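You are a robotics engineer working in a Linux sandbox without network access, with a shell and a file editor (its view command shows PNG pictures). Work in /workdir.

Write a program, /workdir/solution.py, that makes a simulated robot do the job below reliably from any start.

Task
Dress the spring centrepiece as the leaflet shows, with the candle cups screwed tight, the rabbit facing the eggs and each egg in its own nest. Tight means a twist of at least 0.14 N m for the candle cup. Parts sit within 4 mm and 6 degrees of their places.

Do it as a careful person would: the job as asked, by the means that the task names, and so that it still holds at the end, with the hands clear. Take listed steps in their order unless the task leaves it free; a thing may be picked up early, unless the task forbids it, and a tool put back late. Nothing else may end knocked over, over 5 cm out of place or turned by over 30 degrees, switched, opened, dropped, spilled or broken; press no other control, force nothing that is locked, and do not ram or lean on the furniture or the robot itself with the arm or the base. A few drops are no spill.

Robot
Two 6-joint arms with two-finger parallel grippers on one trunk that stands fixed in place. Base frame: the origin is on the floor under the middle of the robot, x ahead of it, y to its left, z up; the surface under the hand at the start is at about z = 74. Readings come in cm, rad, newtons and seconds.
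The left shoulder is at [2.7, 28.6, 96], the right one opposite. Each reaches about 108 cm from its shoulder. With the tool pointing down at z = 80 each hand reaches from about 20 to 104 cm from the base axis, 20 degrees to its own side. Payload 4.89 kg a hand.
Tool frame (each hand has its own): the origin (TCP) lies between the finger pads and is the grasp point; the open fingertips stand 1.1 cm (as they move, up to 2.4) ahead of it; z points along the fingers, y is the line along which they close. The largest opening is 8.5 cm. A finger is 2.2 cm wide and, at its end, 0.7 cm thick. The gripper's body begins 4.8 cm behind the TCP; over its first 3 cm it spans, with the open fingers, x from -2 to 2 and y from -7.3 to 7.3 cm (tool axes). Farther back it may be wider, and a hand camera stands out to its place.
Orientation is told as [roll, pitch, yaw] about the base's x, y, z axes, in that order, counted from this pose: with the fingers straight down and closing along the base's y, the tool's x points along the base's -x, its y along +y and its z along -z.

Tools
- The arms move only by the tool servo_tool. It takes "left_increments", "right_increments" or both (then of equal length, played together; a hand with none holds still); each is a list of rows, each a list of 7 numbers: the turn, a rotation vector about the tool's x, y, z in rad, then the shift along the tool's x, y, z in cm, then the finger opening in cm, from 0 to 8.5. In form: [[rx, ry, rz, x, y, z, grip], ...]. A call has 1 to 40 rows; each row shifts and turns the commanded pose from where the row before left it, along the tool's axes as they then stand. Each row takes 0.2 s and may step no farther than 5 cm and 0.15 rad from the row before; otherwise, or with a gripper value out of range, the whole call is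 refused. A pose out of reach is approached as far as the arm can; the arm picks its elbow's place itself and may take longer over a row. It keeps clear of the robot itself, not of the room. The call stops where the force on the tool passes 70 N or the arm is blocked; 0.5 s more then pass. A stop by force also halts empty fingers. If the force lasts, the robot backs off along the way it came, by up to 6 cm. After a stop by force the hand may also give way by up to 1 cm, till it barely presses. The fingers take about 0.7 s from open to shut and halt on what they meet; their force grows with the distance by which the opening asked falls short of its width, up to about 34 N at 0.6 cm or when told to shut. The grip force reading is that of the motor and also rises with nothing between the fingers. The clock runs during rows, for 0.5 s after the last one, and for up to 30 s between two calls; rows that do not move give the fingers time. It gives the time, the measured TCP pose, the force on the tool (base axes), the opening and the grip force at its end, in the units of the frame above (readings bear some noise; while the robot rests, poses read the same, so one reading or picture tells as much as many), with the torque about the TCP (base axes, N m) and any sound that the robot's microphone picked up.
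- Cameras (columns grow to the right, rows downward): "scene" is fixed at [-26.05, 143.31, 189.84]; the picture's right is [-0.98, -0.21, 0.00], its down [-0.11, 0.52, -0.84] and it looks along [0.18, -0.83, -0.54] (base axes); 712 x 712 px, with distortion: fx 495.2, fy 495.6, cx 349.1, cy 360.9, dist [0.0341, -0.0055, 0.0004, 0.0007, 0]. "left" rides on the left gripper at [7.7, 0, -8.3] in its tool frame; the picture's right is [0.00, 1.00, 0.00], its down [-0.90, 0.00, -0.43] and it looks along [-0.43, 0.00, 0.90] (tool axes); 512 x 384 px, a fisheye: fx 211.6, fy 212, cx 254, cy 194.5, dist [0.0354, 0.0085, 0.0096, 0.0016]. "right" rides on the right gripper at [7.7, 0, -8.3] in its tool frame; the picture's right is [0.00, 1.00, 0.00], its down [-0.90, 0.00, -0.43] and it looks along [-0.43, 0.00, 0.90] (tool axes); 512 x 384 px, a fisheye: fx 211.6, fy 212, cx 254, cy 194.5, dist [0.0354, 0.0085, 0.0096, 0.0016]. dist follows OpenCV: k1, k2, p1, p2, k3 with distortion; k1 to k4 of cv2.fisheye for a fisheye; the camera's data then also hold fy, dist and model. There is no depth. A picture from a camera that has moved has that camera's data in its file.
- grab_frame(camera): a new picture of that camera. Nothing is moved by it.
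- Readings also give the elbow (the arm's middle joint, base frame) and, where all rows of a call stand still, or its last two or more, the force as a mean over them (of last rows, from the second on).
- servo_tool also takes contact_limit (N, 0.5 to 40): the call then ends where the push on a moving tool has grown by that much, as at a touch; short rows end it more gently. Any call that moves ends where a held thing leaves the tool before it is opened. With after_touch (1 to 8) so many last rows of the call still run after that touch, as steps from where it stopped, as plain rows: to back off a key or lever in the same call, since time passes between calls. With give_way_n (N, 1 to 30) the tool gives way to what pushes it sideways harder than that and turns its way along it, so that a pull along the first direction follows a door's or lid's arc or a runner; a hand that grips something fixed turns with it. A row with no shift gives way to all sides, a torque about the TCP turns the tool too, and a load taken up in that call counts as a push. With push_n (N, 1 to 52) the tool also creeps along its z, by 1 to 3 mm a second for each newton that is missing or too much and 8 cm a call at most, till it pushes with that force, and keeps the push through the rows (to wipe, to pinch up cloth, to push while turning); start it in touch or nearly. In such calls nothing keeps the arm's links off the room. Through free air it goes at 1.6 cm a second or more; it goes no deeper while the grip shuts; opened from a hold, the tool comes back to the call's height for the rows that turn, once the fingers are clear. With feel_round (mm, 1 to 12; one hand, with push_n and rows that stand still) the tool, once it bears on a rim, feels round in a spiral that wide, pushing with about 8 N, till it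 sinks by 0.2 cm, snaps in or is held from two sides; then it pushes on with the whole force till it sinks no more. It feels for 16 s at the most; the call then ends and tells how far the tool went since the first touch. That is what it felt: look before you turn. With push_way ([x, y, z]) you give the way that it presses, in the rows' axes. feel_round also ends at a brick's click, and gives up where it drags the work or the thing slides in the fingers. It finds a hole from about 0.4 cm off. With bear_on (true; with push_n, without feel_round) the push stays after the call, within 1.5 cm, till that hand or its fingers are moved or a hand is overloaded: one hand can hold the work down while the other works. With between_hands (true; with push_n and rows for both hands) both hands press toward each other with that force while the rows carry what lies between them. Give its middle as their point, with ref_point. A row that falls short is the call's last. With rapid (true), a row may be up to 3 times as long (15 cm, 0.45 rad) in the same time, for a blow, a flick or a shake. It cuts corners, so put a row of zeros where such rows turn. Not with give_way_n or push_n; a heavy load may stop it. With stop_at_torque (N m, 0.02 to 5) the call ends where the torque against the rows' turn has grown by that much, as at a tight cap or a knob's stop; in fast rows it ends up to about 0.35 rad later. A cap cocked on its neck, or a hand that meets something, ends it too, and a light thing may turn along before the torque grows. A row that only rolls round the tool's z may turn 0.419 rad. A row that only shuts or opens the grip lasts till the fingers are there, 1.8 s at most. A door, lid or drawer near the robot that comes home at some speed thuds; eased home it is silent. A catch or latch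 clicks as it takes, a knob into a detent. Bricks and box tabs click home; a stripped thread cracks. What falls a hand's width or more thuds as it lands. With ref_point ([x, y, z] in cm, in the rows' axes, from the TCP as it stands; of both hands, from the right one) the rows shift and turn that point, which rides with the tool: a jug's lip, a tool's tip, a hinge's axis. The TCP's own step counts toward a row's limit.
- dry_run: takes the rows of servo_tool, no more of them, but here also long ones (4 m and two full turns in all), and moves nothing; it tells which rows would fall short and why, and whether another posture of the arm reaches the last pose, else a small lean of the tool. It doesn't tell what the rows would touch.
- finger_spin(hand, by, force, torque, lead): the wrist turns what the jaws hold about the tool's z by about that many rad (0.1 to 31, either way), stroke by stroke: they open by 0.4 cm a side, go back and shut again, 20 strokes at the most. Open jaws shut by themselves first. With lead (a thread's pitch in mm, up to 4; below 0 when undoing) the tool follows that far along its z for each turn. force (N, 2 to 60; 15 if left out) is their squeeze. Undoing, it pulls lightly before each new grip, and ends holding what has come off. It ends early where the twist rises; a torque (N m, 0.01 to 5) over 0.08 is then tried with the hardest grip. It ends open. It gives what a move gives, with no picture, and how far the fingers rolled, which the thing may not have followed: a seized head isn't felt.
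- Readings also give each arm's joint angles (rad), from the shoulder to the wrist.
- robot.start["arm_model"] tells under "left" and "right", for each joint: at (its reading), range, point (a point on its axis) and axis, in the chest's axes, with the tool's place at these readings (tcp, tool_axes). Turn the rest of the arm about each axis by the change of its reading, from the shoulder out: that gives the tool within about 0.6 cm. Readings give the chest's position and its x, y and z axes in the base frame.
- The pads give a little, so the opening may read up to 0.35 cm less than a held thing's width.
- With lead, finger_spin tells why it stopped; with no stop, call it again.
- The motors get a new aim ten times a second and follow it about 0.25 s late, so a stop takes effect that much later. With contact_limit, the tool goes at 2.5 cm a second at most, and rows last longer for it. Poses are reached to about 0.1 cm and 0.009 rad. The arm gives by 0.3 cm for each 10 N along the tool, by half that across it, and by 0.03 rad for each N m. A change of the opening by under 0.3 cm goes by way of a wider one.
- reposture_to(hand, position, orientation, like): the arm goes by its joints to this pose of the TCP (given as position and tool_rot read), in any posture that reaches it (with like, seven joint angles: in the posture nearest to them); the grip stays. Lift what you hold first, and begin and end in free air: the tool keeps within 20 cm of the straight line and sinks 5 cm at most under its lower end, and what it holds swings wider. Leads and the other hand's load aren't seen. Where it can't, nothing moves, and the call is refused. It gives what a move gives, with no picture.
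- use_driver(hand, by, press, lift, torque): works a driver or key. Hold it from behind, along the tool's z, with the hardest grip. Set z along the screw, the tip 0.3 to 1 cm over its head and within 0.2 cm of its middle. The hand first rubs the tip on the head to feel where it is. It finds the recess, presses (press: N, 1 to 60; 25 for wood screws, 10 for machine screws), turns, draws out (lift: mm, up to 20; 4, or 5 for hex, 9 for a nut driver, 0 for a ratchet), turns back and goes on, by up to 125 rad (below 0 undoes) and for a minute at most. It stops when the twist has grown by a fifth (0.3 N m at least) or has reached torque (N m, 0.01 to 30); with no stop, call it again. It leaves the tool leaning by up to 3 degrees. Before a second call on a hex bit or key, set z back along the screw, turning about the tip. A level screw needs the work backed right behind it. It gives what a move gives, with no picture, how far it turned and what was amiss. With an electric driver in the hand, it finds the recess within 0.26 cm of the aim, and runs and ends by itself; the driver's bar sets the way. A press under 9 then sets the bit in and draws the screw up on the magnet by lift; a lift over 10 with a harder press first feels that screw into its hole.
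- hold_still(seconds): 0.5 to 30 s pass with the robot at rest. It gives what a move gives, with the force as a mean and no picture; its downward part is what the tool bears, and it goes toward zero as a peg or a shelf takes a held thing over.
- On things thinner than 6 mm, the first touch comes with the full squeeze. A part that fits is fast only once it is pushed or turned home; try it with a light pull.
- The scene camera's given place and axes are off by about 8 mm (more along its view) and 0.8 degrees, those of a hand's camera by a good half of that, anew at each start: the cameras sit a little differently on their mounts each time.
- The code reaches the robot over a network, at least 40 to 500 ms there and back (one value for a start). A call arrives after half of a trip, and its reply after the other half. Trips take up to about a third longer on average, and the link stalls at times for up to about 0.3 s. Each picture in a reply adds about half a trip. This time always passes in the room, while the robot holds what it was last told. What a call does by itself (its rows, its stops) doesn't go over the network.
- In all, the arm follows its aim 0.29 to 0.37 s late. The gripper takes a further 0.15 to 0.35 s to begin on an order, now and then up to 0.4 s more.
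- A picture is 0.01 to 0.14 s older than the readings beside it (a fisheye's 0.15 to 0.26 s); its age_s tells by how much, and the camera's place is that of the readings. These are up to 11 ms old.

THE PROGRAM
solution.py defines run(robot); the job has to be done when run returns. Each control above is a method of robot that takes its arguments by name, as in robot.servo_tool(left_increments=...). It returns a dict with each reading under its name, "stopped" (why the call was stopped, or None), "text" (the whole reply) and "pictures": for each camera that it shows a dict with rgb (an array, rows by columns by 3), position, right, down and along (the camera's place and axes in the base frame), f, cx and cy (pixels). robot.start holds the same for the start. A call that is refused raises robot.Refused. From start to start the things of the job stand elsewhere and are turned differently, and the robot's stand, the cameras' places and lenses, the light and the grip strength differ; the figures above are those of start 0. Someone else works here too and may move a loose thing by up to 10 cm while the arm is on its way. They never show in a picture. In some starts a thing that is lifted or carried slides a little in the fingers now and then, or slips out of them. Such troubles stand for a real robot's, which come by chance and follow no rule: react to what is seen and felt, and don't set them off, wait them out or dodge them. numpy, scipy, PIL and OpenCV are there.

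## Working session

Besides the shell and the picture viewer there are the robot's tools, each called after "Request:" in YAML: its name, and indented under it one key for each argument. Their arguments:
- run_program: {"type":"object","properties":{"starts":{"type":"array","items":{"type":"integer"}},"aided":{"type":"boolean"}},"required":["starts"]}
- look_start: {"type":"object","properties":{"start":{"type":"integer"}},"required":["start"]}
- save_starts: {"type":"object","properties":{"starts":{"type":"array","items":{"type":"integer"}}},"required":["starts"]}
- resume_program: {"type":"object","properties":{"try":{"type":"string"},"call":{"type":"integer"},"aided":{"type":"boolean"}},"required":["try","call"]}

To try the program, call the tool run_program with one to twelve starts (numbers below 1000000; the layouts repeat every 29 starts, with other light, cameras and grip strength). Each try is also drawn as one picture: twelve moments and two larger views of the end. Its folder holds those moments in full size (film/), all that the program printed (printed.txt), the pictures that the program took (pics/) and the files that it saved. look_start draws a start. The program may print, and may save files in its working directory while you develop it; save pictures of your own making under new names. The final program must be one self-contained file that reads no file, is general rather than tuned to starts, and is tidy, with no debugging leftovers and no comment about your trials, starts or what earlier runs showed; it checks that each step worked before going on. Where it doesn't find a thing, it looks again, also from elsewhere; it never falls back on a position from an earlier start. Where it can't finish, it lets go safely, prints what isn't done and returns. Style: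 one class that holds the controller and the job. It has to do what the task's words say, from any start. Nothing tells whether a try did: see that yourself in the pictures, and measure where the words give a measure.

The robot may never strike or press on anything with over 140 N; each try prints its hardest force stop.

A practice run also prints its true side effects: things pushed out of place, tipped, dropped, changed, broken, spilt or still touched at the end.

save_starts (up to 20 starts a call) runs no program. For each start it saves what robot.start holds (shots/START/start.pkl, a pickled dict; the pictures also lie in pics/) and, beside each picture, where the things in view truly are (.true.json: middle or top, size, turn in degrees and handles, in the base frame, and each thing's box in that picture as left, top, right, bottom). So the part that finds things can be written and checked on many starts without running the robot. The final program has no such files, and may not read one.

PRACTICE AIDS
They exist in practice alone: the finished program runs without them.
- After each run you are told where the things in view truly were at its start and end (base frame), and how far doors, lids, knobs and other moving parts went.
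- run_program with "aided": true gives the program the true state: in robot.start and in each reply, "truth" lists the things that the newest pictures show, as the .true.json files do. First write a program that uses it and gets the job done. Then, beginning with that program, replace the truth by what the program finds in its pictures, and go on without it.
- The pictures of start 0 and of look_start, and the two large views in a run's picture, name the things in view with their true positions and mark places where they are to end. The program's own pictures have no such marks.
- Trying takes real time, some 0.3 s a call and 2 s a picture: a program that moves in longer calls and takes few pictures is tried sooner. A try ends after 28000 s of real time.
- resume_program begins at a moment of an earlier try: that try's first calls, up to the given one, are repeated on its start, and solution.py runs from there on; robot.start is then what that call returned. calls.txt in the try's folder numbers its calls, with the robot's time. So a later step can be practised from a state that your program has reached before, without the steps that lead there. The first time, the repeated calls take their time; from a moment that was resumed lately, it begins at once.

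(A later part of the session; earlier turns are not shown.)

```bash
cd /workdir && cat src/a_head.py src/b_shapes.py src/b_things.py
```

```text
"""Dress the spring centrepiece as its leaflet shows.

Both hand cameras are calibrated on the ringed holes of the moss bed. Every part is found by fitting its outline to
the pictures, taken with a grasp that is planned for reach and clearance, looked at in the fingers, set down by
touch and looked at once more in its place. Lengths are in cm, angles in rad, forces in N.
"""
import itertools
from types import SimpleNamespace as Record

import cv2
import numpy as np
from scipy.optimize import least_squares
from scipy.spatial import ConvexHull, cKDTree
from scipy.spatial.transform import Rotation

UP = np.array([0.0, 0.0, 1.0])
DOWN = np.diag([-1.0, 1.0, -1.0])
HANDS = ("left", "right")
SIDE = {"left": 1, "right": -1}


# ---------------------------------------------------------------- geometry

def unit(v):
    v = np.asarray(v, float)
    return v / (np.linalg.norm(v, axis=-1, keepdims=True) + 1e-12)


def turn(vector):
    return cv2.Rodrigues(np.asarray(vector, float))[0]


def turn_vector(matrix):
    return Rotation.from_matrix(matrix).as_rotvec()


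def yawed(angle):
    return turn(UP * angle)


def wrapped(angle):
    return (angle + np.pi) % (2 * np.pi) - np.pi


def swing(a, b):
    """The shortest turn from direction a to direction b, as a rotation vector."""
    normal = np.cross(a, b)
    return unit(normal) * np.arctan2(np.linalg.norm(normal), np.dot(a, b))


def frame(place, axes=None):
    pose = np.eye(4)
    pose[:3, 3] = place
    if axes is not None:
        pose[:3, :3] = axes
    return pose


def carried(pose, points):
    return np.asarray(points, float) @ pose[:3, :3].T + pose[:3, 3]


def shifted(pose, by):
    return frame(by) @ pose


def nudged(pose, step):
    """The pose shifted and turned in its own axes."""
    return pose @ frame(step[:3], turn(step[3:6]))


def pointing(place, yaw=0.0, pitch=0.0):
    """A tool pose with the fingers down, pitched about their closing line and then yawed."""
    return frame(place, yawed(yaw) @ turn([0, pitch, 0]) @ DOWN)


def heading(pose):
    return np.arctan2(pose[1, 0], pose[0, 0])


def lean(pose):
    return np.arccos(np.clip(pose[2, 2], -1, 1))


def gap(a, b):
    return np.linalg.norm(a[:3, 3] - b[:3, 3])


def grid(*axes):
    return np.stack(np.meshgrid(*axes, indexing="ij"), -1)


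def lathe(profile, n=32):
    """Points on a body of revolution about z; the profile lists (radius, height)."""
    a = np.arange(n) * 2 * np.pi / n
    return np.vstack([np.c_[r * np.cos(a), r * np.sin(a), np.full(n, z)] for r, z in profile])


def ovoid(centre, radii, pitch=0.0):
    ball = lathe([(np.sin(a), np.cos(a)) for a in np.linspace(0, np.pi, 13)], 20)
    return (ball * radii) @ turn([0, pitch, 0]).T + centre


def block(x, y, z):
    return grid(x, y, z).reshape(-1, 3).astype(float)


def inside(polygon, points, margin=0.0):
    edge = np.roll(polygon, -1, 0) - polygon
    out = unit(np.c_[edge[:, 1], -edge[:, 0]])
    return (points @ out.T - (polygon * out).sum(1)).max(1) < margin


# ---------------------------------------------------------------- the bed and the hand

BED_TOP = 2.83
RINGS = np.array([(a, side * b, radius) for side in (1, -1) for a, b, radius in [
    (7.88, 15.2, 0.52), (7.88, 6.8, 0.52), (7.88, 4.2, 0.52), (3.49, 14.9, 0.62), (-6.6, 14.9, 0.62),
    (-2.0, 12.2, 0.84), (-2.81, 6.25, 0.84), (-6.6, 9.39, 1.93), (-6.6, 3.12, 1.93)]] + [(2.18, 0, 3.08)])


def fingertip(width):
    """How far the fingertips stand ahead of the TCP at this opening."""
    return np.sqrt(5.7 ** 2 - (width / 2 - 0.55) ** 2) - 3.25


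def gripper_pieces(width):
    """Convex pieces of the gripper that its own camera can see, in the tool frame."""
    tip, y = fingertip(width), width / 2
    pieces = [block([-2.1, 2.1], np.linspace(-2.6, 2.6, 5), [-4.8, -8])]
    for s in (1, -1):
        knuckle = block([-1.6, 1.6], [s * y, s * (y + 2.3)], [tip - 3.9, tip - 5])
        pieces.append(np.vstack([block([-1.15, 1.15], [s * y, s * (y + 0.8)], [tip]),
                                 block([-1.15, 1.15], [s * y, s * (y + 1.5)], [tip - 1.2, tip - 4.2])]))
        pieces.append(np.vstack([knuckle, block([-2, 2], s * np.linspace(1.5, 7.3, 4), [-6.8])]))
        pieces.append(block([-2, 2], s * np.linspace(1.5, 7.5, 4), [-6.8, -9.5]))
    return pieces


# ---------------------------------------------------------------- the things

# Shades of each material from dark to light, as they look when the table's wood has its middle shade.
TINTS = {
    "wood": [(120, 82, 50), (197, 145, 93), (252, 205, 145)],
    "moss": [(75, 90, 35), (135, 153, 65), (190, 205, 100)],
    "paper": [(150, 135, 125), (215, 205, 205), (250, 250, 250)],
    "paint": [(135, 112, 96), (211, 200, 200), (250, 245, 245)],
    "wax": [(140, 108, 82), (238, 212, 188), (255, 250, 235)],
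    "brass": [(75, 52, 20), (150, 105, 35), (249, 200, 92), (250, 250, 190), (245, 250, 250)],
    "fur": [(62, 38, 22), (112, 70, 40), (160, 108, 72)],
    "turf": [(70, 66, 42), (139, 133, 99)],
    "bark": [(70, 44, 25), (120, 80, 54)],
    "box": [(28, 36, 16), (62, 82, 30), (100, 130, 68)],
    "leaf": [(45, 54, 20), (100, 105, 41)],
    "carrot": [(115, 48, 16), (190, 95, 42), (250, 150, 85)],
    "twine": [(85, 65, 45), (165, 130, 92)],
    "pink": [(160, 78, 70), (255, 171, 191)],
    "blue": [(85, 95, 100), (140, 185, 232)],
    "yellow": [(170, 120, 27), (250, 222, 96)],
    "green": [(115, 125, 62), (182, 231, 154)],
}


def skin(pieces, step):
    """Points about a step apart on the faces of these convex pieces."""
    points = []
    for piece in pieces:
        faces = ConvexHull(piece).equations
        nodes = block(*[np.linspace(a, b, int((b - a) / step) + 2) for a, b in zip(piece.min(0), piece.max(0))])
        out = nodes @ faces[:, :3].T + faces[:, 3]
        near = np.abs(out.max(1)) < 0.55 * step
        points.append((nodes - faces[out.argmax(1), :3] * out.max(1)[:, None])[near])
    return np.vstack(points)


def make_kind(name, pieces, tints, core, turns=24, rims=(), roam=1.2, rests=(), **handling):
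    """A kind of thing: convex pieces about its lowest point, with z up as it stands in the bed.

    core is a point well inside its main colour, turns how many turns about z look alike, roam how far its colour's
    peak may lie from the core, and rests the ways in which it may lie when it doesn't stand.
    """
    corners = np.vstack(pieces)
    middle = (corners.min(0) + corners.max(0)) / 2
    radius = np.linalg.norm(corners - middle, axis=1).max()
    return Record(name=name, pieces=pieces, rims=list(rims), tints=tints, core=np.array(core, float), turns=turns,
                  roam=roam, rests=[turn(rest) for rest in rests], middle=middle, radius=radius, corners=corners,
                  cloud=skin(pieces, max(0.6, radius / 28)), **handling)


def rabbit_pieces():
    pair = lambda x, y, z, radii, pitch: [ovoid([x, s * y, z], radii, pitch) for s in (1, -1)]
    body = [lathe([(2.73, 0), (2.73, 1.17)]), ovoid([-0.94, 0, 3.61], [2.73, 2.21, 2.48]),
            ovoid([0.22, 0, 5.91], [1.67, 1.62, 2.42], 0.1), ovoid([-3.64, 0, 2.42], [0.61, 0.64, 0.66]),
            *pair(-1.12, 1.64, 2.88, [1.92, 1.11, 1.62], 0.05), *pair(1.78, 0.73, 4.68, [0.45, 0.37, 1.37], -0.25)]
    head = [ovoid([0.74, 0, 8.34], [1.79, 1.42, 1.59]), ovoid([2.0, 0, 8.18], [0.89, 0.75, 0.72]),
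            *pair(-1.41, 0.92, 8.68, [1.93, 0.47, 0.7], -0.26)]
    return body + [carried(frame([0, -0.08, 0], yawed(0.34)), piece) for piece in head]


def fence_pieces():
    picket = np.vstack([block([-0.4, 0.4], [-0.6, 0.6], [1.6, 6.65]), block([-0.4, 0.4], [0], [7.4])])
    return ([picket + [0, y, 0] for y in (-4.2, -2.1, 0, 2.1, 4.2)]
            + [block([-0.22, 0.22], [-4.95, 4.95], [z, z + 0.8]) for z in (2.5, 5.0)]
            + [lathe([(0.32, 0), (0.32, 1.7)], 12) + [0, y, 0] for y in (-4.2, 4.2)])


def leaflet_pieces():
    side = lambda corners: np.array([(x, y, z) for x, z in corners for y in np.linspace(-20.8, 20.8, 3)])
    return [side([(0, 0), (0.3, 0), (15, 25.7), (15.3, 25.7)]), side([(0.3, 0), (7.5, 12.5), (18.8, 0)])]


LYING = [0, np.pi / 2, 0]
EGG_PROFILE = [(0.57, 0), (1.04, 0.3), (1.47, 0.8), (1.63, 1.4), (1.68, 2), (1.63, 2.6), (1.48, 3.2), (1.22, 3.8),
               (0.87, 4.3), (0.38, 4.6), (0.05, 4.7)]
EGGS = {colour: make_kind(colour + " egg", [lathe(EGG_PROFILE)], [colour], [0, 0, 2.2], rests=[LYING])
        for colour in ("green", "yellow", "blue", "pink")}
BALL = make_kind("boxwood ball", [ovoid([0, 0, 5.8], 1.85), lathe([(0.4, 0), (0.4, 4.2)], 12)], ["box", "bark"],
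                 [0, 0, 5.8], roam=0.8, rests=[[0, tilt, 0] for tilt in (0.75, 1.3, 1.57, 1.85, 2.35)])
CARROT = make_kind("carrot", [lathe([(0.3, 0), (0.69, 2), (0.85, 3.5), (0.91, 4.4), (0.78, 5.0)], 16),
                              lathe([(0.25, 5), (0.58, 7.35)], 12)], ["carrot", "leaf"], [0, 0, 3.7], rests=[LYING])
CUP = make_kind("candle cup", [lathe([(2.35, 1.3), (2.5, 1.55), (2.5, 3.1), (2.4, 3.2)]),
                               lathe([(1.45, 0), (1.45, 0.4), (0.8, 1.3)])], ["brass"], [0, 0, 2.2],
                rims=[lathe([(2.15, 3.15)])], roam=1.6, rests=[[0, 0.9, 0], LYING, [0, np.pi, 0]])
TALL, SHORT = (make_kind(name, [lathe([(2.0, 0), (2.0, height)])], ["wax"], [0, 0, height / 2], roam=2.0, rests=[LYING])
               for name, height in (("tall candle", 10.5), ("short candle", 7.0)))
RABBIT = make_kind("rabbit", rabbit_pieces(), ["fur", "turf"], [-0.4, 0, 4.8], turns=1, roam=2.0,
                   rests=[[1.57, 0, 0], [-1.57, 0, 0], [0, -1.3, 0], [0, 1.57, 0]])
FENCE = make_kind("fence", fence_pieces(), ["paint"], [0, 0, 4.5], turns=2, roam=3.6, rests=[LYING])
SPOOL = make_kind("spool", [lathe([(3.2, 0), (4.0, 1.2), (4.0, 5.8), (3.2, 7.0)])], ["twine"], [0, 0, 3.5], roam=2.0)
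LEAFLET = make_kind("leaflet", leaflet_pieces(), ["paper"], [3, 0, 4], turns=1, roam=12.0)
```

```bash
cd /workdir && cat src/c_cam.py src/d_fit.py src/e_arm.py
```

```text
# ---------------------------------------------------------------- pictures

TONE_SPREAD = np.float32([0.16, 0.08, 0.08])


def project(view, points):
    """Pixel of each point in a fisheye picture."""
    d = (np.asarray(points, float) - view.pose[:3, 3]) @ view.pose[:3, :3]
    r = np.hypot(d[..., 0], d[..., 1]) + 1e-9
    t = np.minimum(np.arctan2(r, d[..., 2]), 1.5)
    t2, k = t * t, view.dist
    scale = t * (1 + t2 * (k[0] + t2 * (k[1] + t2 * (k[2] + t2 * k[3])))) / r
    return view.centre + view.focal * d[..., :2] * scale[..., None]


def sample(image, pixels):
    """Bilinear samples of an image, zero outside it."""
    flat = np.asarray(pixels, np.float32).reshape(-1, 2)
    padded = np.zeros((1024 * (len(flat) // 1024 + 1), 2), np.float32)
    padded[:len(flat)] = flat
    out = cv2.remap(image, padded.reshape(-1, 1024, 2), None, cv2.INTER_LINEAR)
    return out.reshape((-1,) + image.shape[2:])[:len(flat)].reshape(np.shape(pixels)[:-1] + image.shape[2:])


def silhouette(view, pieces, grow=0):
    """Mask of the pixels that these convex point sets cover."""
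    mask = np.zeros(view.rgb.shape[:2], np.uint8)
    for piece in pieces:
        hull = cv2.convexHull(project(view, piece).astype(np.float32))
        cv2.fillConvexPoly(mask, np.round(hull * 8).astype(np.int32), 1, shift=3)
    if grow:
        mask = cv2.dilate(mask, cv2.getStructuringElement(cv2.MORPH_ELLIPSE, (2 * grow + 1,) * 2))
    return mask > 0


def tones(rgb):
    """Log brightness and two log colour ratios: their steps don't depend on exposure or colour cast."""
    r, g, b = np.moveaxis(np.log(np.asarray(rgb, np.float32) + 25), -1, 0)
    return np.stack([(r + 2 * g + b) / 4, 2.0 * (r - g), 1.2 * (g - b)], -1)


def make_view(picture, hand, mount, grippers):
    """A picture with its camera, its tones balanced on the table's wood and the pixels that no gripper covers."""
    tool = grippers[hand][0]
    view = Record(hand=hand, tool=tool, pose=tool @ mount, rgb=picture["rgb"], dist=picture["dist"], maps={},
                  centre=np.array([picture["cx"], picture["cy"]]), focal=np.array([picture["f"], picture["fy"]]))
    rows, columns = view.rgb.shape[:2]
    free = np.linalg.norm(grid(np.arange(rows), np.arange(columns))[..., ::-1] - view.centre, axis=2) < 0.48 * columns
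    free[[0, 1, -2, -1]] = False
    pieces = [carried(pose, piece) for pose, width in grippers.values() for piece in gripper_pieces(width)]
    ahead = [piece for piece in pieces if (unit(piece - view.pose[:3, 3]) @ view.pose[:3, 2]).max() > 0.3]
    view.free = (free & ~silhouette(view, ahead, 2)).astype(np.uint8)
    view.tones = tones(cv2.GaussianBlur(view.rgb.astype(np.float32), (0, 0), 0.6))
    off = (view.tones - tones(TINTS["wood"][1]))[::2, ::2][view.free[::2, ::2] > 0]
    woody = off[(np.abs(off) < [0.7, 0.16, 0.14]).all(1)]
    if len(woody) > 600:
        view.tones -= np.median(woody, 0) * [0.8, 1, 1]
    return view


def sees(view, points):
    return sample(view.free, project(view, points)) > 0


def nearness(view, tint):
    """For each pixel, how near its tones come to the shades of a material."""
    if tint not in view.maps:
        shades = tones(TINTS[tint]) / TONE_SPREAD
        pixels = view.tones / TONE_SPREAD
        least = np.inf
        for a, b in zip(shades, shades[1:]):
            along = (pixels - a) @ unit(b - a).astype(np.float32)
            past = along - np.clip(along, 0, np.linalg.norm(b - a))
            least = np.minimum(least, np.square(pixels - a) @ np.ones(3, np.float32) - along ** 2 + past ** 2)
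        view.maps[tint] = ((1 + least / 4) ** -3).astype(np.float16)
    return view.maps[tint].astype(np.float32)


def likeness(view, tints):
    """For each pixel, from 0 to 255: whether it shows one of these materials rather than table or moss."""
    key = tuple(tints)
    if key not in view.maps:
        own = np.max([nearness(view, tint) for tint in tints], 0)
        view.maps[key] = (255 * own / (own + nearness(view, "wood") + nearness(view, "moss") + 0.04)).astype(np.uint8)
    return view.maps[key]


def peak_offset(a, b, c):
    """Where the parabola through three samples peaks, from the middle one."""
    return np.clip(0.5 * (a - c) / np.minimum(a - 2 * b + c, -1e-6), -1, 1)


def find_rings(view, bed, reach, sweep):
    """The bed's cream rings near a guess of its pose: their numbers and pixels, and the pose that they suggest."""
    res = 12
    half = np.array([12.0, 19.0]) + reach + 18 * sweep
    flat = grid(*[np.arange(-h, h, 1 / res) for h in half], [BED_TOP])[:, :, 0]
    pixels = project(view, carried(bed, flat))
    light = sample(view.rgb.astype(np.float32) @ np.float32([1, 0, 1]), pixels)
    seen = sample(view.free, pixels).astype(np.float32)
    maps = {}
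    for radius in set(RINGS[:, 2]):
        n = int((radius + 0.35) * res)
        d = np.linalg.norm(grid(*[np.arange(-n, n + 1) / res] * 2), axis=2)
        ring = np.exp(-0.5 * ((d - radius) / 0.13) ** 2).astype(np.float32)
        match = np.pad(cv2.matchTemplate(light, ring, cv2.TM_CCOEFF_NORMED), n)
        maps[radius] = np.maximum(match, 0) * (cv2.blur(seen, (2 * n + 1,) * 2) > 0.97)
    broad = {radius: cv2.dilate(m, np.ones((3, 3))) for radius, m in maps.items()}
    shifts = grid(*[np.arange(-reach, reach + 0.01, 0.15)] * 2).reshape(-1, 2)
    best = (-1.0, 0.0, None)
    for angle in np.arange(-sweep, sweep + 0.001, 0.012):
        spots = RINGS[:, :2] @ yawed(angle)[:2, :2].T + half
        total = sum(sample(broad[r], ((spot + shifts) * res)[:, ::-1]) ** 2 for spot, r in zip(spots, RINGS[:, 2]))
        if total.max() > best[0]:
            best = (total.max(), angle, shifts[total.argmax()])
    moved = frame([*best[2], 0], yawed(best[1]))
    numbers, found = [], []
    for k, (a, b, radius) in enumerate(RINGS):
        i, j = np.round((carried(moved, [a, b, 0])[:2] + half) * res).astype(int)
        window = maps[radius][i - 5:i + 6, j - 5:j + 6]
        u, v = np.unravel_index(window.argmax(), window.shape)
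        if window[u, v] > 0.55 and 0 < u < 10 and 0 < v < 10 and window[u - 1:u + 2, v - 1:v + 2].min() > 0:
            spot = [i - 5 + u + peak_offset(*window[u - 1:u + 2, v]), j - 5 + v + peak_offset(*window[u, v - 1:v + 2])]
            numbers.append(k)
            found.append([*(np.array(spot) / res - half), BED_TOP])
    return Record(numbers=numbers, pixels=project(view, carried(bed, np.reshape(found, (-1, 3)))), bed=bed @ moved)


def ring_errors(view, rings, bed):
    spots = np.c_[RINGS[rings.numbers, :2], np.full(len(rings.numbers), BED_TOP)]
    return (project(view, carried(bed, spots)) - rings.pixels).ravel()


def find_bed(view, height):
    """Rings of the largest green patch in the picture."""
    flat = grid(np.arange(20, 120, 0.5), np.arange(-70, 70, 0.5), [height + BED_TOP])[:, :, 0]
    r, g, b = sample(view.rgb, project(view, flat)).transpose(2, 0, 1)
    green = ((g > 0.98 * r) & (g > 1.3 * b + 5) & sees(view, flat)).astype(np.uint8)
    count, labels, stats, _ = cv2.connectedComponentsWithStats(cv2.morphologyEx(green, cv2.MORPH_OPEN, np.ones((3, 3))))
    if count < 2:
        return None
    patch = flat[labels == 1 + stats[1:, cv2.CC_STAT_AREA].argmax()][:, :2]
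    centre, size, angle = cv2.minAreaRect(patch.astype(np.float32))
    angle = np.radians(angle) + (np.pi / 2 if size[0] > size[1] else 0)
    options = [find_rings(view, frame([*centre, height], yawed(angle + k)), 5.0, 0.12) for k in (0, np.pi)]
    best = max(options, key=lambda rings: len(rings.numbers))
    return best if len(best.numbers) >= 8 else None


# ---------------------------------------------------------------- outlines

NOTHING = np.zeros((0, 4))


def outline(kind, pose, eye, step=0.3):
    """Points on a thing's outline as seen from the eye, and the outline's normals, in the base frame."""
    eye = (eye - pose[:3, 3]) @ pose[:3, :3]
    depth = np.linalg.norm(kind.middle - eye)
    look = (kind.middle - eye) / depth
    across = unit(np.cross(look, [0.31, 0.57, 0.76]))
    plane = np.array([across, np.cross(look, across)]).T
    flatten = lambda p: (p - eye) @ plane * depth / np.maximum((p - eye) @ look, 1.0)[:, None]
    hulls, ends, owners = [], [], []
    for i, piece in enumerate(kind.pieces + kind.rims):
        flat = flatten(piece)
        order = cv2.convexHull(flat.astype(np.float32), returnPoints=False)[:, 0]
        hulls.append(flat[order])
        loop = piece[np.append(order, order[0])]
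        run = np.append(0, np.cumsum(np.linalg.norm(np.diff(flat[np.append(order, order[0])], axis=0), axis=1)))
        n = max(4, int(run[-1] / step))
        at = np.interp((np.arange(n) + 0.5) * run[-1] / n, run, np.arange(len(run)))
        ends.append(np.c_[loop[at.astype(int)], loop[at.astype(int) + 1], at % 1])
        owners += [i] * n
    ends, owners = np.vstack(ends), np.array(owners)
    a, b = ends[:, :3], ends[:, 3:6]
    points = a + (b - a) * ends[:, 6:]
    flat, keep = flatten(points), np.ones(len(points), bool)
    for i, hull in enumerate(hulls[:len(kind.pieces)]):
        keep &= (owners == i) | (owners >= len(kind.pieces)) | ~inside(hull, flat, 0.05)
    return carried(pose, points[keep]), unit(np.cross(b - eye, a - eye))[keep] @ pose[:3, :3].T


def hidden(eye, points, spheres):
    """Which of the points lie behind any of the spheres (x, y, z, radius)."""
    rays, to = unit(points - eye), spheres[:, :3] - eye
    far = np.linalg.norm(to, axis=1) + 1e-6
    axis = unit(rays.mean(0))
    cone = np.arccos(np.clip((rays @ axis).min(), -1, 1)) + np.arcsin(np.minimum(spheres[:, 3] / far, 1))
    near = to @ axis > far * np.cos(np.minimum(cone, np.pi))
    along = rays @ to[near].T
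    return ((far[near] ** 2 - along ** 2 < spheres[near, 3] ** 2) & (along > 0)
            & (along < np.linalg.norm(points - eye, axis=1)[:, None] - 0.8)).any(1)


def find_edges(view, kind, points, normals, reach):
    """For each outline point: how far out along its normal the picture has an edge, how clear it is, and px per cm."""
    pixels = project(view, points)
    way = (project(view, points + 0.02 * normals) - pixels) / 0.02
    scale = np.linalg.norm(way, axis=1) + 1e-6
    span = max(2.0, reach * np.median(scale))
    t = np.arange(-int(2 * span) - 5, int(2 * span) + 4) / 2
    lines = pixels[:, None] + t[:, None] * unit(way)[:, None]
    line = sample(view.tones, lines)
    jump = np.linalg.norm(line[:, 6:] - line[:, 2:-4], axis=2)
    own = 0.35 + 0.65 * np.minimum(sample(likeness(view, kind.tints), lines)[:, 1:-7] / 130, 1)
    t = t[4:-2]
    peak = (jump[:, 1:-1] >= jump[:, 2:]) & (jump[:, 1:-1] > jump[:, :-2])
    merit = np.sqrt(jump[:, 1:-1]) * peak * own * np.exp(-0.5 * (t[1:-1] / span * 1.3) ** 2)
    rows, k = np.arange(len(points)), merit.argmax(1)
    a, b, c = (jump[rows, k + i] for i in range(3))
    clear = np.clip((b - 0.03) / 0.12, 0, 1) * (merit.max(1) > 0) * own[rows, k]
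    return (t[k + 1] + 0.5 * peak_offset(a, b, c)) / scale, clear, scale


def fit(kind, pose, views, slack, blockers=NOTHING, floor=-np.inf, reaches=(0.8, 0.5, 0.3, 0.2, 0.15), axes=np.eye(3)):
    """Fit a thing's outline to pictures. slack: how far it may shift along the axes and turn about them."""
    moved = np.zeros(6)
    for reach in reaches:
        middle = carried(pose, kind.middle)
        normal, pull = np.diag(1 / np.square(slack)), -moved / np.square(slack)
        hits = shown = 0.0
        for view in views:
            eye = view.pose[:3, 3]
            points, normals = outline(kind, pose, eye, max(0.3, kind.radius / 25))
            visible = sees(view, points) & (points[:, 2] > floor) & ~hidden(eye, points, blockers)
            if visible.sum() < 6:
                continue
            out, clear, scale = find_edges(view, kind, points[visible], normals[visible], reach)
            rows = np.c_[normals @ axes, np.cross(points - middle, normals) @ axes][visible]
            noise = np.hypot(0.5 / scale, 0.06 + kind.radius / 300)
            weight = clear / (1 + (out / np.maximum(noise, 0.5 * reach)) ** 2) ** 2 / noise ** 2 / 3
            normal, pull = normal + rows.T @ (rows * weight[:, None]), pull + rows.T @ (weight * out)
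            hits += (clear * np.exp(-0.5 * (out / (1.5 * noise)) ** 2)).sum() / len(points)
            shown += visible.mean()
        step = np.linalg.solve(normal, pull)
        moved += step
        pose = frame(middle + axes @ step[:3], turn(axes @ step[3:])) @ shifted(pose, -middle)
    return Record(pose=pose, score=hits / max(shown, 0.4), shown=shown, spread=np.sqrt(np.diag(np.linalg.inv(normal))))


def sweep(kind, pose, views, shifts, band):
    """The shift at which the outline best parts the thing's colours from others: that contrast, and the pose."""
    total, shown = np.zeros(len(shifts)), 0.4
    for view in views:
        points, normals = outline(kind, pose, view.pose[:3, 3], max(0.5, kind.radius / 12))
        visible = sees(view, points)
        if visible.sum() > 5:
            pixels = project(view, points[visible])
            slopes = project(view, points[visible, None] + np.eye(3)) - pixels[:, None]
            out = band * np.einsum("nk,nkp->np", normals[visible], slopes)
            pixels = (pixels + np.tensordot(shifts, slopes, (1, 1))).astype(np.float32)
            inner, outer = (sample(likeness(view, kind.tints), pixels + s * out.astype(np.float32)) for s in (-1, 1))
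            total += (inner.sum(1) - 0.8 * outer.sum(1)) / 255 / len(points)
            shown += visible.mean()
    return total.max() / shown, shifted(pose, shifts[total.argmax()])


def best_views(views, point, count):
    """The nearest views that have this point in the picture."""
    around = point + 1.5 * np.vstack([np.eye(3), -np.eye(3)])
    rank = lambda view: np.linalg.norm(view.pose[:3, 3] - point) / (sees(view, around).mean() + 0.01)
    return [view for view in sorted(views, key=rank)[:count] if sees(view, around).any()]


def evidence(views, spots, blur=0.7):
    """A function that tells, for each spot, how well the pictures agree that a material is there."""
    pixels = [project(view, spots).astype(np.float32) for view in views]
    weights = [(sample(view.free, p) * (40 / np.linalg.norm(spots - view.pose[:3, 3], axis=-1)) ** 3).astype(np.float32)
               for view, p in zip(views, pixels)]
    sigmas = [blur * view.focal[0] / (view.pose[2, 3] - spots[..., 2].mean()) for view in views]
    return lambda picture: sum(w * sample(cv2.GaussianBlur(picture(view).astype(np.float32), (0, 0), sigma), p)
                               for view, p, w, sigma in zip(views, pixels, weights, sigmas)) / (sum(weights) + 0.1)


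def postures(kind, fallen):
    """The turns in which a thing may be found: standing, or lying in any of its ways."""
    yaws = np.arange(24) * np.pi / 12
    if fallen:
        return [yawed(yaw) @ rest for rest in kind.rests for yaw in yaws[:24 if abs(rest[2, 2]) < 0.99 else 1]]
    return [yawed(yaw) for yaw in yaws[:24 // kind.turns]]


def recognise(kind, spot, turns, views, height, blockers):
    """The best fit of a thing whose core lies near the spot and that is turned in one of these ways."""
    views = best_views(views, spot, 3)
    step = max(0.4, kind.roam / 9)
    across = np.arange(-kind.roam, kind.roam + 0.01, step)
    trials = []
    for axes in turns:
        pose = frame(spot - axes @ kind.core, axes)
        foot = carried(pose, kind.corners)[:, 2].min() - height
        levels = [level - foot for level in (0, 0.9, 1.8, 2.7) if abs(level - foot) < kind.roam + 0.6]
        if levels:
            trials.append(sweep(kind, pose, views, block(across, across, levels), max(0.3, 0.6 * step)))
    fits = [Record(pose=frame(spot), score=0.0, shown=0.0)]
    for contrast, pose in sorted(trials, key=lambda trial: -trial[0])[:3]:
        if contrast > 0.06:
            tilting = 0.04 if lean(pose) < 0.1 else 0.25
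            floor = height + 2.7 if lean(pose) < 0.1 and 0.5 < pose[2, 3] - height < 2.0 else -np.inf
            fits.append(fit(kind, pose, views, [2, 2, 0.5, tilting, tilting, 0.5], blockers, floor,
                            (2.5 * step, 0.8, 0.5, 0.3, 0.2, 0.15)))
    return max(fits, key=lambda found: found.score)


# ---------------------------------------------------------------- reach

def arm_geometry(start, hand):
    """Link lengths of an arm, from the robot's own model of it."""
    model = start["arm_model"][hand]
    joints = np.array(model["point"]) + start["chest position"]
    side, tool_z = np.array(model["axis"][1]), np.array(model["tool_axes"][2])
    wrist_axis = np.array(model["axis"][5])
    wrist = abs((joints[6] - joints[5]) @ wrist_axis)
    centre = joints[6] - tool_z * ((joints[6] - joints[5]) @ tool_z)
    upper, fore = (np.linalg.norm(np.cross(joints[b] - joints[a], side)) for a, b in ((1, 3), (3, 4)))
    return Record(root=np.r_[joints[0, :2], joints[1, 2]], offset=(centre - joints[0]) @ side, upper=upper, fore=fore,
                  wrist=wrist, tool=(np.array(model["tcp"]) + start["chest position"] - centre) @ tool_z)


def posture(arm, poses):
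    """The elbow-up posture for each tool pose: whether it is well within the joints' ranges, and its links."""
    poses = np.asarray(poses)
    z = poses[..., :3, 2]
    centre = poses[..., :3, 3] - arm.tool * z
    w = centre - arm.root
    radius = np.hypot(w[..., 0], w[..., 1])
    azimuth = np.arctan2(w[..., 1], w[..., 0]) - np.arcsin(np.clip(arm.offset / radius, -1, 1))
    out = np.stack([np.cos(azimuth), np.sin(azimuth), 0 * azimuth], -1)
    side = np.cross(UP, out)
    link = unit(np.cross(z, side))
    q = w - arm.wrist * link
    ahead = (q * out).sum(-1)
    span = np.hypot(ahead, q[..., 2])
    roll = np.arctan2(-(poses[..., :3, 1] * link).sum(-1), -(poses[..., :3, 0] * link).sum(-1))
    fine = ((span > 24) & (span < arm.upper + arm.fore - 0.9) & (ahead > 14) & (np.abs(roll) < 2.9)
            & (np.abs((z * side).sum(-1)) < 0.9))
    rise = np.arctan2(q[..., 2], ahead) + np.arccos(np.clip(
        (span ** 2 + arm.upper ** 2 - arm.fore ** 2) / (2 * span * arm.upper), -1, 1))
    elbow = arm.root + arm.upper * (np.cos(rise)[..., None] * out + np.sin(rise)[..., None] * UP)
    first = arm.root + q - arm.offset * side
    joints = [centre, centre - arm.wrist * link, first] + [first + k * (elbow - first) for k in (0.25, 0.5)]
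    return Record(fine=fine, span=span, roll=roll, yaw=azimuth + roll, joints=np.stack(joints, -2))


def between(arm, a, b, step=3.5, turn_step=0.12):
    """Poses from a (left out) to b on a straight line, rolling the way that the wrist allows."""
    tilts = [swing(-UP, pose[:3, 2]) for pose in (a, b)]
    yaws = []
    for pose, tilt in zip((a, b), tilts):
        near = posture(arm, pose).yaw
        yaws.append(near + wrapped(heading(turn(-tilt) @ pose[:3, :3] @ DOWN) - near))
    turning = np.linalg.norm(tilts[1] - tilts[0]) + abs(yaws[1] - yaws[0])
    n = int(max(1, np.ceil(gap(a, b) / step), np.ceil(turning / turn_step)))
    mix = lambda u, v, k: u + (v - u) * k / n
    return [frame(mix(a[:3, 3], b[:3, 3], k), turn(mix(*tilts, k)) @ yawed(mix(*yaws, k)) @ DOWN)
            for k in range(1, n + 1)]
```

```bash
cd /workdir && cat dev/lib.py dev/t_det.py dev/xbase.py dev/mkx.sh; cat solution.py | tail -150
```

```text
import pickle,glob,os,sys,time
ROOT='/workdir'
for f in sorted(glob.glob(ROOT+'/src/[a-r]_*.py')): exec(compile(open(f).read(),f,'exec'))
np.set_printoptions(precision=2,suppress=True,linewidth=170)
def dataset(s):
    return pickle.load(open(sorted(glob.glob(f'{ROOT}/runs/0[01][0-9]_start{s}/data.pkl'))[-1],'rb'))
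def truth(d):
    T={}
    for e in d:
        t=e['truth']; t=t['things'] if isinstance(t,dict) else t
        for x in t or []: T[(x['name'],tuple(x['centre']))]=x
    return list(T.values())
def calibrated(s):
    f=f'{ROOT}/dev/cache/cal{s}.pkl'; d=dataset(s)
    if not os.path.exists(f):
        os.makedirs(ROOT+'/dev/cache',exist_ok=True)
        tb=[t for t in truth(d) if 'bed' in t['name']][0]
        bed0=frame([*tb['centre'][:2],74],yawed(np.radians(tb['yaw']+90)))
        vs=[make_view(e['pic'],e['hand'],e['mount'],{e['hand']:(e['tool'],e['width'])}) for e in d]
        m0={e['hand']:e['mount'] for e in d}
        rs=[find_rings(v,bed0,1.5,0.036) for v in vs]
        def un(p): return {h:nudged(m0[h],p[6*i:6*i+6]) for i,h in enumerate(HANDS)},frame(bed0[:3,3]+[p[12],p[13],0],bed0[:3,:3]@yawed(p[14]))
        def res(p):
            m,bed=un(p); e=[]
            for v,r in zip(vs,rs):
                v.pose=v.tool@m[v.hand]
                if len(r.numbers)>3: e.append(ring_errors(v,r,bed))
            return np.concatenate(e)
        pickle.dump(un(least_squares(res,np.zeros(15),loss='soft_l1',f_scale=.3).x),open(f,'wb'))
    m,bed=pickle.load(open(f,'rb'))
    vs=[make_view(e['pic'],e['hand'],m[e['hand']],{e['hand']:(e['tool'],e['width'])}) for e in d]
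    for v,e in zip(vs,d): v.tag=e['tag']
    return vs,bed,truth(d),m
def tile(ims,n,name='a'):
    ims=list(ims)
    while len(ims)%n: ims.append(ims[0]*0)
    cv2.imwrite(f'{ROOT}/dev/{name}.png',np.clip(np.vstack([np.hstack(ims[i:i+n]) for i in range(0,len(ims),n)]),0,255).astype(np.uint8)[...,::-1])
STAND=[2,2,1e-3,1e-3,1e-3,1.]; FREE=[2,2,2,.5,.5,.5]
def crop(v,body,pose,half=None,size=240,others=()):
    c=carried(pose,body.middle); e=v.pose[:3,3]; l=unit(c-e); half=half or body.radius+1
    r=unit(np.cross(l,UP+[.01,0,0])); dn=np.cross(l,r)
    g=grid(*[np.linspace(-half,half,size)]*2); im=np.ascontiguousarray(sample(v.rgb,project(v,c+g[...,:1]*dn+g[...,1:]*r)))
    for b,p in [(body,pose),*others]:
        pts,n=outline(b,p,e,.2); q=e+(pts-e)*(np.linalg.norm(c-e)/((pts-e)@l))[:,None]-c
        for a in q: cv2.circle(im,(int(round((a@r/half+1)*(size-1)/2)),int(round((a@dn/half+1)*(size-1)/2))),0,(0,255,255),-1)
    return im
def nearest(vs,p,n=4):
    ok=[v for v in vs if sample(v.free,project(v,np.array([p]*2)))[0]>.99]
    return sorted(ok,key=lambda v:np.linalg.norm(v.pose[:3,3]-p))[:n]
def xviews(run,s):
    m,bed=pickle.load(open(f'{ROOT}/dev/cache/cal{s}.pkl','rb')); d=pickle.load(open(f'{ROOT}/runs/{run}_start{s}/x.pkl','rb'))
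    vs=[make_view(e['pic'],e['hand'],m[e['hand']],{e['hand']:(e['tool'],e['width'])}) for e in d]
    for v,e in zip(vs,d): v.tag=e['tag']; v.tools=e['tools']; v.truth=e['truth']
    return vs,bed
exec(open('/workdir/dev/lib.py').read())
L=pickle.load(open('/workdir/dev/cache/labels.pkl','rb')); ims=[]
KINDS=[(FENCE,3),(CARROT,4),(BALL,4),*[(e,1) for e in EGGS.values()],(TALL,1),(SHORT,1),(RABBIT,1),(SPOOL,1),(CUP,2)]
for s in map(int,sys.argv[1:]):
    vs,bed,T,m=calibrated(s); vs=[v for v in vs if v.tag=='survey']; t0=time.time()
    spots=grid(np.arange(-27,38,.7)+bed[0,3],np.arange(-62,62,.7)+bed[1,3],np.arange(1,7.5,1.)+74).reshape(-1,3); q=carried(np.linalg.inv(bed),spots)
    spots=spots[~((abs(q[:,0])<11.5)&(abs(q[:,1])<19.5))&~((q[:,0]>18)&(abs(q[:,1])<22))]
    ev=evidence(vs,spots); taken=np.zeros(len(spots),bool); bl=NOTHING; line=[]
    for kind,n in KINDS:
        t1=time.time(); e=ev(lambda v:likeness(v,kind.tints[:1]))/255; e[taken]=0; got=[]; log=[]
        for i in range(n+3):
            j=e.argmax(); ej=e[j]
            if ej<.2: break
            f=recognise(kind,spots[j],postures(kind,False)+(postures(kind,True) if kind is BALL else []),vs,74,bl)
            e[np.linalg.norm(spots[:,:2]-spots[j,:2],axis=1)<3]=0
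            c=carried(f.pose,kind.middle); err=''
            if f.score>.5:
                cl=carried(f.pose,kind.cloud); k=cKDTree(cl[:,:2]).query(spots[:,:2],distance_upper_bound=2)[0]<2; e[k]=0
                if len(got)<n:
                    got.append(f); taken|=k; bl=np.vstack([bl,np.c_[cl,np.full(len(cl),.4)]])
                    ref=[np.array(t['centre']) for t in T]+[carried(p,kind.middle) for _,p in L[s]]
                    err='(%.2f)'%min(np.linalg.norm(c-r) for r in ref)
                    if kind in(SPOOL,RABBIT): ims.append(crop(nearest(vs,c)[0],kind,f.pose,None,150))
            log.append('%.2f/%.2f%s'%(ej,f.score,err))
        print(s,kind.name,'MISS' if len(got)<n else '',*log,'%.1fs'%(time.time()-t1))
tile(ims,12)
import pickle
np.set_printoptions(precision=2,suppress=True,linewidth=170)
class X:
    def __init__(self,robot):
        self.robot=robot; self.reading=dict(robot.start); st=robot.start
        self.arms=ARMS; self.aim={h:self.tool(h) for h in HANDS}; self.grip={h:(8.5 if st[h+'_grasp_force']<3 else 0.) for h in HANDS}; self.data=[]
    def tool(self,h): return frame(self.reading[h+'_position'],Rotation.from_euler('xyz',self.reading[h+'_tool_rot']).as_matrix()@DOWN)
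    def call(self,name,**k):
        r=getattr(self.robot,name)(**k); self.reading.update(r); return r
    def say(self,h,tag):
        r=self.reading; print(tag,h[0],r['t'],np.array(r[h+'_position']),np.array(r[h+'_tool_rot'])*57.3,'F',r[h+'_wrist_force'],'M',r[h+'_moment'],'w',r[h+'_width'],r[h+'_grasp_force'],r['stopped'] or '')
    def go(self,h,to,step=3.5,quiet=True,**k):
        rows=[];a=self.aim[h]
        for b in between(self.arms[h],a,to,step):
            d=np.linalg.inv(a)@b; rows.append([*map(float,turn_vector(d[:3,:3])),*map(float,d[:3,3]),self.grip[h]]); a=b
        self.aim[h]=to
        for i in range(0,len(rows),40):
            r=self.call('servo_tool',**{h+'_increments':rows[i:i+40]},**k)
            if r['stopped']: self.aim[h]=self.tool(h); break
        if not quiet or r['stopped'] or gap(self.tool(h),to)>.4: self.say(h,'go')
        return r
    def settle(self,h,to,n=3):
        for i in range(n):
            e=to@np.linalg.inv(self.tool(h)); d=to[:3,3]-self.tool(h)[:3,3]
            print(' settle',d,turn_vector(e[:3,:3])*57.3)
            if np.abs(d).max()<.035 or i==n-1: break
            self.go(h,shifted(self.aim[h],d))
    def shut(self,h,g):
        self.grip[h]=g; self.call('servo_tool',**{h+'_increments':[[0,0,0,0,0,0,g]]}); self.say(h,'grip')
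    def still(self,h,n=3,**k):
        r=self.call('servo_tool',**{h+'_increments':[[0,0,0,0,0,0,self.grip[h]]]*n},**k); self.aim[h]=self.tool(h); self.say(h,'still'); return r
    def look(self,h,tag=''):
        self.call('hold_still',seconds=0.5); r=self.robot.grab_frame(camera=h)
        self.data.append(dict(pic=r['pictures'][h],hand=h,tool=self.tool(h),tools={k:self.tool(k) for k in HANDS},width=self.reading[h+'_width'],tag=tag,truth=r.get('truth')))
        pickle.dump(self.data,open('x.pkl','wb'))
#!/bin/bash
cd /workdir
python - <<'P' > /tmp/arms.py
exec(open('/workdir/dev/lib.py').read())
st=pickle.load(open('/workdir/shots/1/start.pkl','rb'))
print('from numpy import array\nnamespace=Record\nARMS='+repr({h:Record(**{k:(float(v) if np.ndim(v)==0 else np.round(v,2)) for k,v in vars(arm_geometry(st,h)).items()}) for h in HANDS}))
P
cat src/[a-e]_*.py /tmp/arms.py dev/xbase.py $1 > solution.py

def fit(body, pose, views, slack, reaches=(0.8, 0.5, 0.3, 0.2, 0.15), masks=None, floor=-np.inf, axes=np.eye(3)):
    """Fit a part's outline to pictures. slack: how far it may shift along and turn about the axes, from the pose."""
    moved = np.zeros(6)
    result = Record(pose=pose, score=0.0, seen=0.0, spread=np.array(slack, float))
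    for reach in reaches:
        middle = carried(pose, body.middle)
        normal, pull = np.diag(1 / np.square(slack)), -moved / np.square(slack)
        hits = shown = 0.0
        for view, mask in zip(views, masks or [view.free for view in views]):
            points, normals = outline(body, pose, view.pose[:3, 3])
            visible = (sample(mask, project(view, points)) > 0.99) & (points[:, 2] > floor)
            if visible.sum() < 6:
                continue
            out, clear, scale = find_edges(view, points[visible], normals[visible], reach)
            rows = np.c_[normals @ axes, np.cross(points - middle, normals) @ axes][visible]
            noise = np.hypot(0.6 / scale, 0.06)
            weight = clear / (1 + (out / np.maximum(noise, 0.5 * reach)) ** 2) ** 2 / noise ** 2 / 3
            normal, pull = normal + rows.T @ (rows * weight[:, None]), pull + rows.T @ (weight * out)
            hits += (clear * np.exp(-0.5 * (out / (1.5 * noise)) ** 2)).sum() / len(points)
            shown += visible.mean()
        step = np.linalg.solve(normal, pull)
        moved += step
        pose = frame(middle + axes @ step[:3], turn(axes @ step[3:])) @ shifted(pose, -middle)
        result = Record(pose=pose, score=hits / max(shown, 0.3), seen=shown,
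                        spread=np.sqrt(np.diag(np.linalg.inv(normal))))
    return result


# ---------------------------------------------------------------- reach

def arm_geometry(start, hand):
    """Link lengths of an arm, from the robot's own model of it."""
    model = start["arm_model"][hand]
    joints = np.array(model["point"]) + start["chest position"]
    side, tool_z = np.array(model["axis"][1]), np.array(model["tool_axes"][2])
    wrist_axis = np.array(model["axis"][5])
    wrist = abs((joints[6] - joints[5]) @ wrist_axis)
    centre = joints[6] - tool_z * ((joints[6] - joints[5]) @ tool_z)
    upper, fore = (np.linalg.norm(np.cross(joints[b] - joints[a], side)) for a, b in ((1, 3), (3, 4)))
    return Record(root=np.r_[joints[0, :2], joints[1, 2]], offset=(centre - joints[0]) @ side, upper=upper, fore=fore,
                  wrist=wrist, tool=(np.array(model["tcp"]) + start["chest position"] - centre) @ tool_z)


def posture(arm, poses):
    """The elbow-up posture for each tool pose: whether it is well within the joints' ranges, and its links."""
    poses = np.asarray(poses)
    z = poses[..., :3, 2]
    centre = poses[..., :3, 3] - arm.tool * z
    w = centre - arm.root
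    radius = np.hypot(w[..., 0], w[..., 1])
    azimuth = np.arctan2(w[..., 1], w[..., 0]) - np.arcsin(np.clip(arm.offset / radius, -1, 1))
    out = np.stack([np.cos(azimuth), np.sin(azimuth), 0 * azimuth], -1)
    side = np.cross(UP, out)
    link = unit(np.cross(z, side))
    q = w - arm.wrist * link
    ahead = (q * out).sum(-1)
    span = np.hypot(ahead, q[..., 2])
    roll = np.arctan2(-(poses[..., :3, 1] * link).sum(-1), -(poses[..., :3, 0] * link).sum(-1))
    fine = ((span > 24) & (span < arm.upper + arm.fore - 0.9) & (ahead > 14) & (np.abs(roll) < 2.9)
            & (np.abs((z * side).sum(-1)) < 0.9))
    rise = np.arctan2(q[..., 2], ahead) + np.arccos(np.clip(
        (span ** 2 + arm.upper ** 2 - arm.fore ** 2) / (2 * span * arm.upper), -1, 1))
    elbow = arm.root + arm.upper * (np.cos(rise)[..., None] * out + np.sin(rise)[..., None] * UP)
    first = arm.root + q - arm.offset * side
    joints = [centre, centre - arm.wrist * link, first] + [first + k * (elbow - first) for k in (0.25, 0.5)]
    return Record(fine=fine, span=span, roll=roll, yaw=azimuth + roll, joints=np.stack(joints, -2))


def between(arm, a, b, step=3.5, turn_step=0.12):
    """Poses from a (left out) to b on a straight line, rolling the way that the wrist allows."""
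    tilts = [swing(-UP, pose[:3, 2]) for pose in (a, b)]
    yaws = []
    for pose, tilt in zip((a, b), tilts):
        near = posture(arm, pose).yaw
        yaws.append(near + wrapped(heading(turn(-tilt) @ pose[:3, :3] @ DOWN) - near))
    turning = np.linalg.norm(tilts[1] - tilts[0]) + abs(yaws[1] - yaws[0])
    n = int(max(1, np.ceil(gap(a, b) / step), np.ceil(turning / turn_step)))
    mix = lambda u, v, k: u + (v - u) * k / n
    return [frame(mix(a[:3, 3], b[:3, 3], k), turn(mix(*tilts, k)) @ yawed(mix(*yaws, k)) @ DOWN)
            for k in range(1, n + 1)]


from numpy import array
namespace=Record
ARMS={'left': namespace(root=array([ 6.  , 41.98, 96.02]), offset=-13.395931922493245, upper=42.49823350837342, fore=39.19922342673476, wrist=10.003300000000007, tool=24.209928899993262), 'right': namespace(root=array([  6.  , -42.02,  96.02]), offset=13.394342847316636, upper=42.503391561870885, fore=39.20222724332074, wrist=9.995849999999999, tool=24.199379996131206)}
import pickle
np.set_printoptions(precision=2,suppress=True,linewidth=170)
class X:
    def __init__(self,robot):
        self.robot=robot; self.reading=dict(robot.start); st=robot.start
        self.arms=ARMS; self.aim={h:self.tool(h) for h in HANDS}; self.grip={h:(8.5 if st[h+'_grasp_force']<3 else 0.) for h in HANDS}; self.data=[]
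    def tool(self,h): return frame(self.reading[h+'_position'],Rotation.from_euler('xyz',self.reading[h+'_tool_rot']).as_matrix()@DOWN)
    def call(self,name,**k):
        r=getattr(self.robot,name)(**k); self.reading.update(r); return r
    def say(self,h,tag):
        r=self.reading; print(tag,h[0],r['t'],np.array(r[h+'_position']),np.array(r[h+'_tool_rot'])*57.3,'F',r[h+'_wrist_force'],'M',r[h+'_moment'],'w',r[h+'_width'],r[h+'_grasp_force'],r['stopped'] or '')
    def go(self,h,to,step=3.5,quiet=True,**k):
        rows=[];a=self.aim[h]
        for b in between(self.arms[h],a,to,step):
            d=np.linalg.inv(a)@b; rows.append([*map(float,turn_vector(d[:3,:3])),*map(float,d[:3,3]),self.grip[h]]); a=b
        self.aim[h]=to
        for i in range(0,len(rows),40):
            r=self.call('servo_tool',**{h+'_increments':rows[i:i+40]},**k)
            if r['stopped']: self.aim[h]=self.tool(h); break
        if not quiet or r['stopped'] or gap(self.tool(h),to)>.4: self.say(h,'go')
        return r
    def settle(self,h,to,n=3):
        for i in range(n):
            e=to@np.linalg.inv(self.tool(h)); d=to[:3,3]-self.tool(h)[:3,3]
            print(' settle',d,turn_vector(e[:3,:3])*57.3)
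            if np.abs(d).max()<.035 or i==n-1: break
            self.go(h,shifted(self.aim[h],d))
    def shut(self,h,g):
        self.grip[h]=g; self.call('servo_tool',**{h+'_increments':[[0,0,0,0,0,0,g]]}); self.say(h,'grip')
    def still(self,h,n=3,**k):
        r=self.call('servo_tool',**{h+'_increments':[[0,0,0,0,0,0,self.grip[h]]]*n},**k); self.aim[h]=self.tool(h); self.say(h,'still'); return r
    def look(self,h,tag=''):
        self.call('hold_still',seconds=0.5); r=self.robot.grab_frame(camera=h)
        self.data.append(dict(pic=r['pictures'][h],hand=h,tool=self.tool(h),tools={k:self.tool(k) for k in HANDS},width=self.reading[h+'_width'],tag=tag,truth=r.get('truth')))
        pickle.dump(self.data,open('x.pkl','wb'))
BED=frame([60.67,3.88,74],yawed(np.radians(-1.668)))
L,R='left','right'
def move_part(c,h,P,G,Q,opening,tag,feel=0,clear=2.5):
    o=R if h==L else L
    pick=P@G; back=pick@frame([0,0,-8])
    c.grip[h]=opening
    c.go(h,shifted(back,[0,0,10])); c.go(h,back); c.look(h,tag+' pre'); c.go(h,pick,1.5,contact_limit=6); c.shut(h,0); c.look(h,tag+' held')
    G=np.linalg.inv(P)@c.tool(h)
    c.go(h,shifted(c.aim[h],[0,0,4]),1.,quiet=False); c.go(h,shifted(c.aim[h],[0,0,11])); c.look(h,tag+' held')
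    to=Q@G
    c.go(h,shifted(to,[0,0,13])); c.go(h,shifted(to,[0,0,clear])); c.look(h,tag+' over'); c.look(o,tag+' over')
    c.go(h,shifted(to,[0,0,-2.5]),.3,quiet=False,contact_limit=4)
    print(tag,'part at',carried(np.linalg.inv(BED),(c.tool(h)@np.linalg.inv(G))[:3,3]))
    if feel:
        way=(-UP@c.tool(h)[:3,:3]).tolist()
        r=c.still(h,push_n=feel,feel_round=3,push_way=way); print(tag,'part at',carried(np.linalg.inv(BED),(c.tool(h)@np.linalg.inv(G))[:3,3]))
    c.look(o,tag+' in'); c.shut(h,opening); c.go(h,c.aim[h]@frame([0,0,-7]),1.5); c.look(h,tag+' after'); c.look(o,tag+' after'); c.go(h,shifted(c.aim[h],[0,0,10]))
def run(robot):
    c=X(robot)
    c.go(L,shifted(c.aim[L],[0,0,12])); c.go(R,pointing([68,-14,94]))
    move_part(c,L,frame([48.62,32.9,74],yawed(np.radians(175.4))),pointing([.5,0,7.3],np.pi),BED@frame([2.18,0,2.83],yawed(np.pi)),7,'rabbit')
    c.go(L,pointing([62,10,99]))
    move_part(c,R,frame([54.12,-19.79,74.78]),pointing([0,0,5.4]),BED@frame([-2.0,-12.2,2.83]),4,'carrot',clear=1)
    z=unit([.63,.78,0]); A=np.array([-UP,np.cross(z,-UP),z]).T
    move_part(c,R,frame(np.array([66.9,-38.99,75.8])-5.8*z,A),pointing([0,0,5.8],0,-np.pi/4)@frame([0,0,-1.25]),BED@frame([-6.6,-14.9,2.83],yawed(np.pi/2)),5.5,'ball',8,clear=1)
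    c.go(L,pointing([60,16,98]))
    move_part(c,R,frame([44.2,-1.68,74]),pointing([0,0,3.9]),BED@frame([-6.6,-3.12,2.83]),5.2,'egg',clear=1)
    c.go(R,pointing([68,-12,97]))
    move_part(c,L,frame([59.9,51.5,74]),pointing([0,0,8.5]),BED@frame([2.4,7.8,6.2]),6.5,'candle',clear=1)
```

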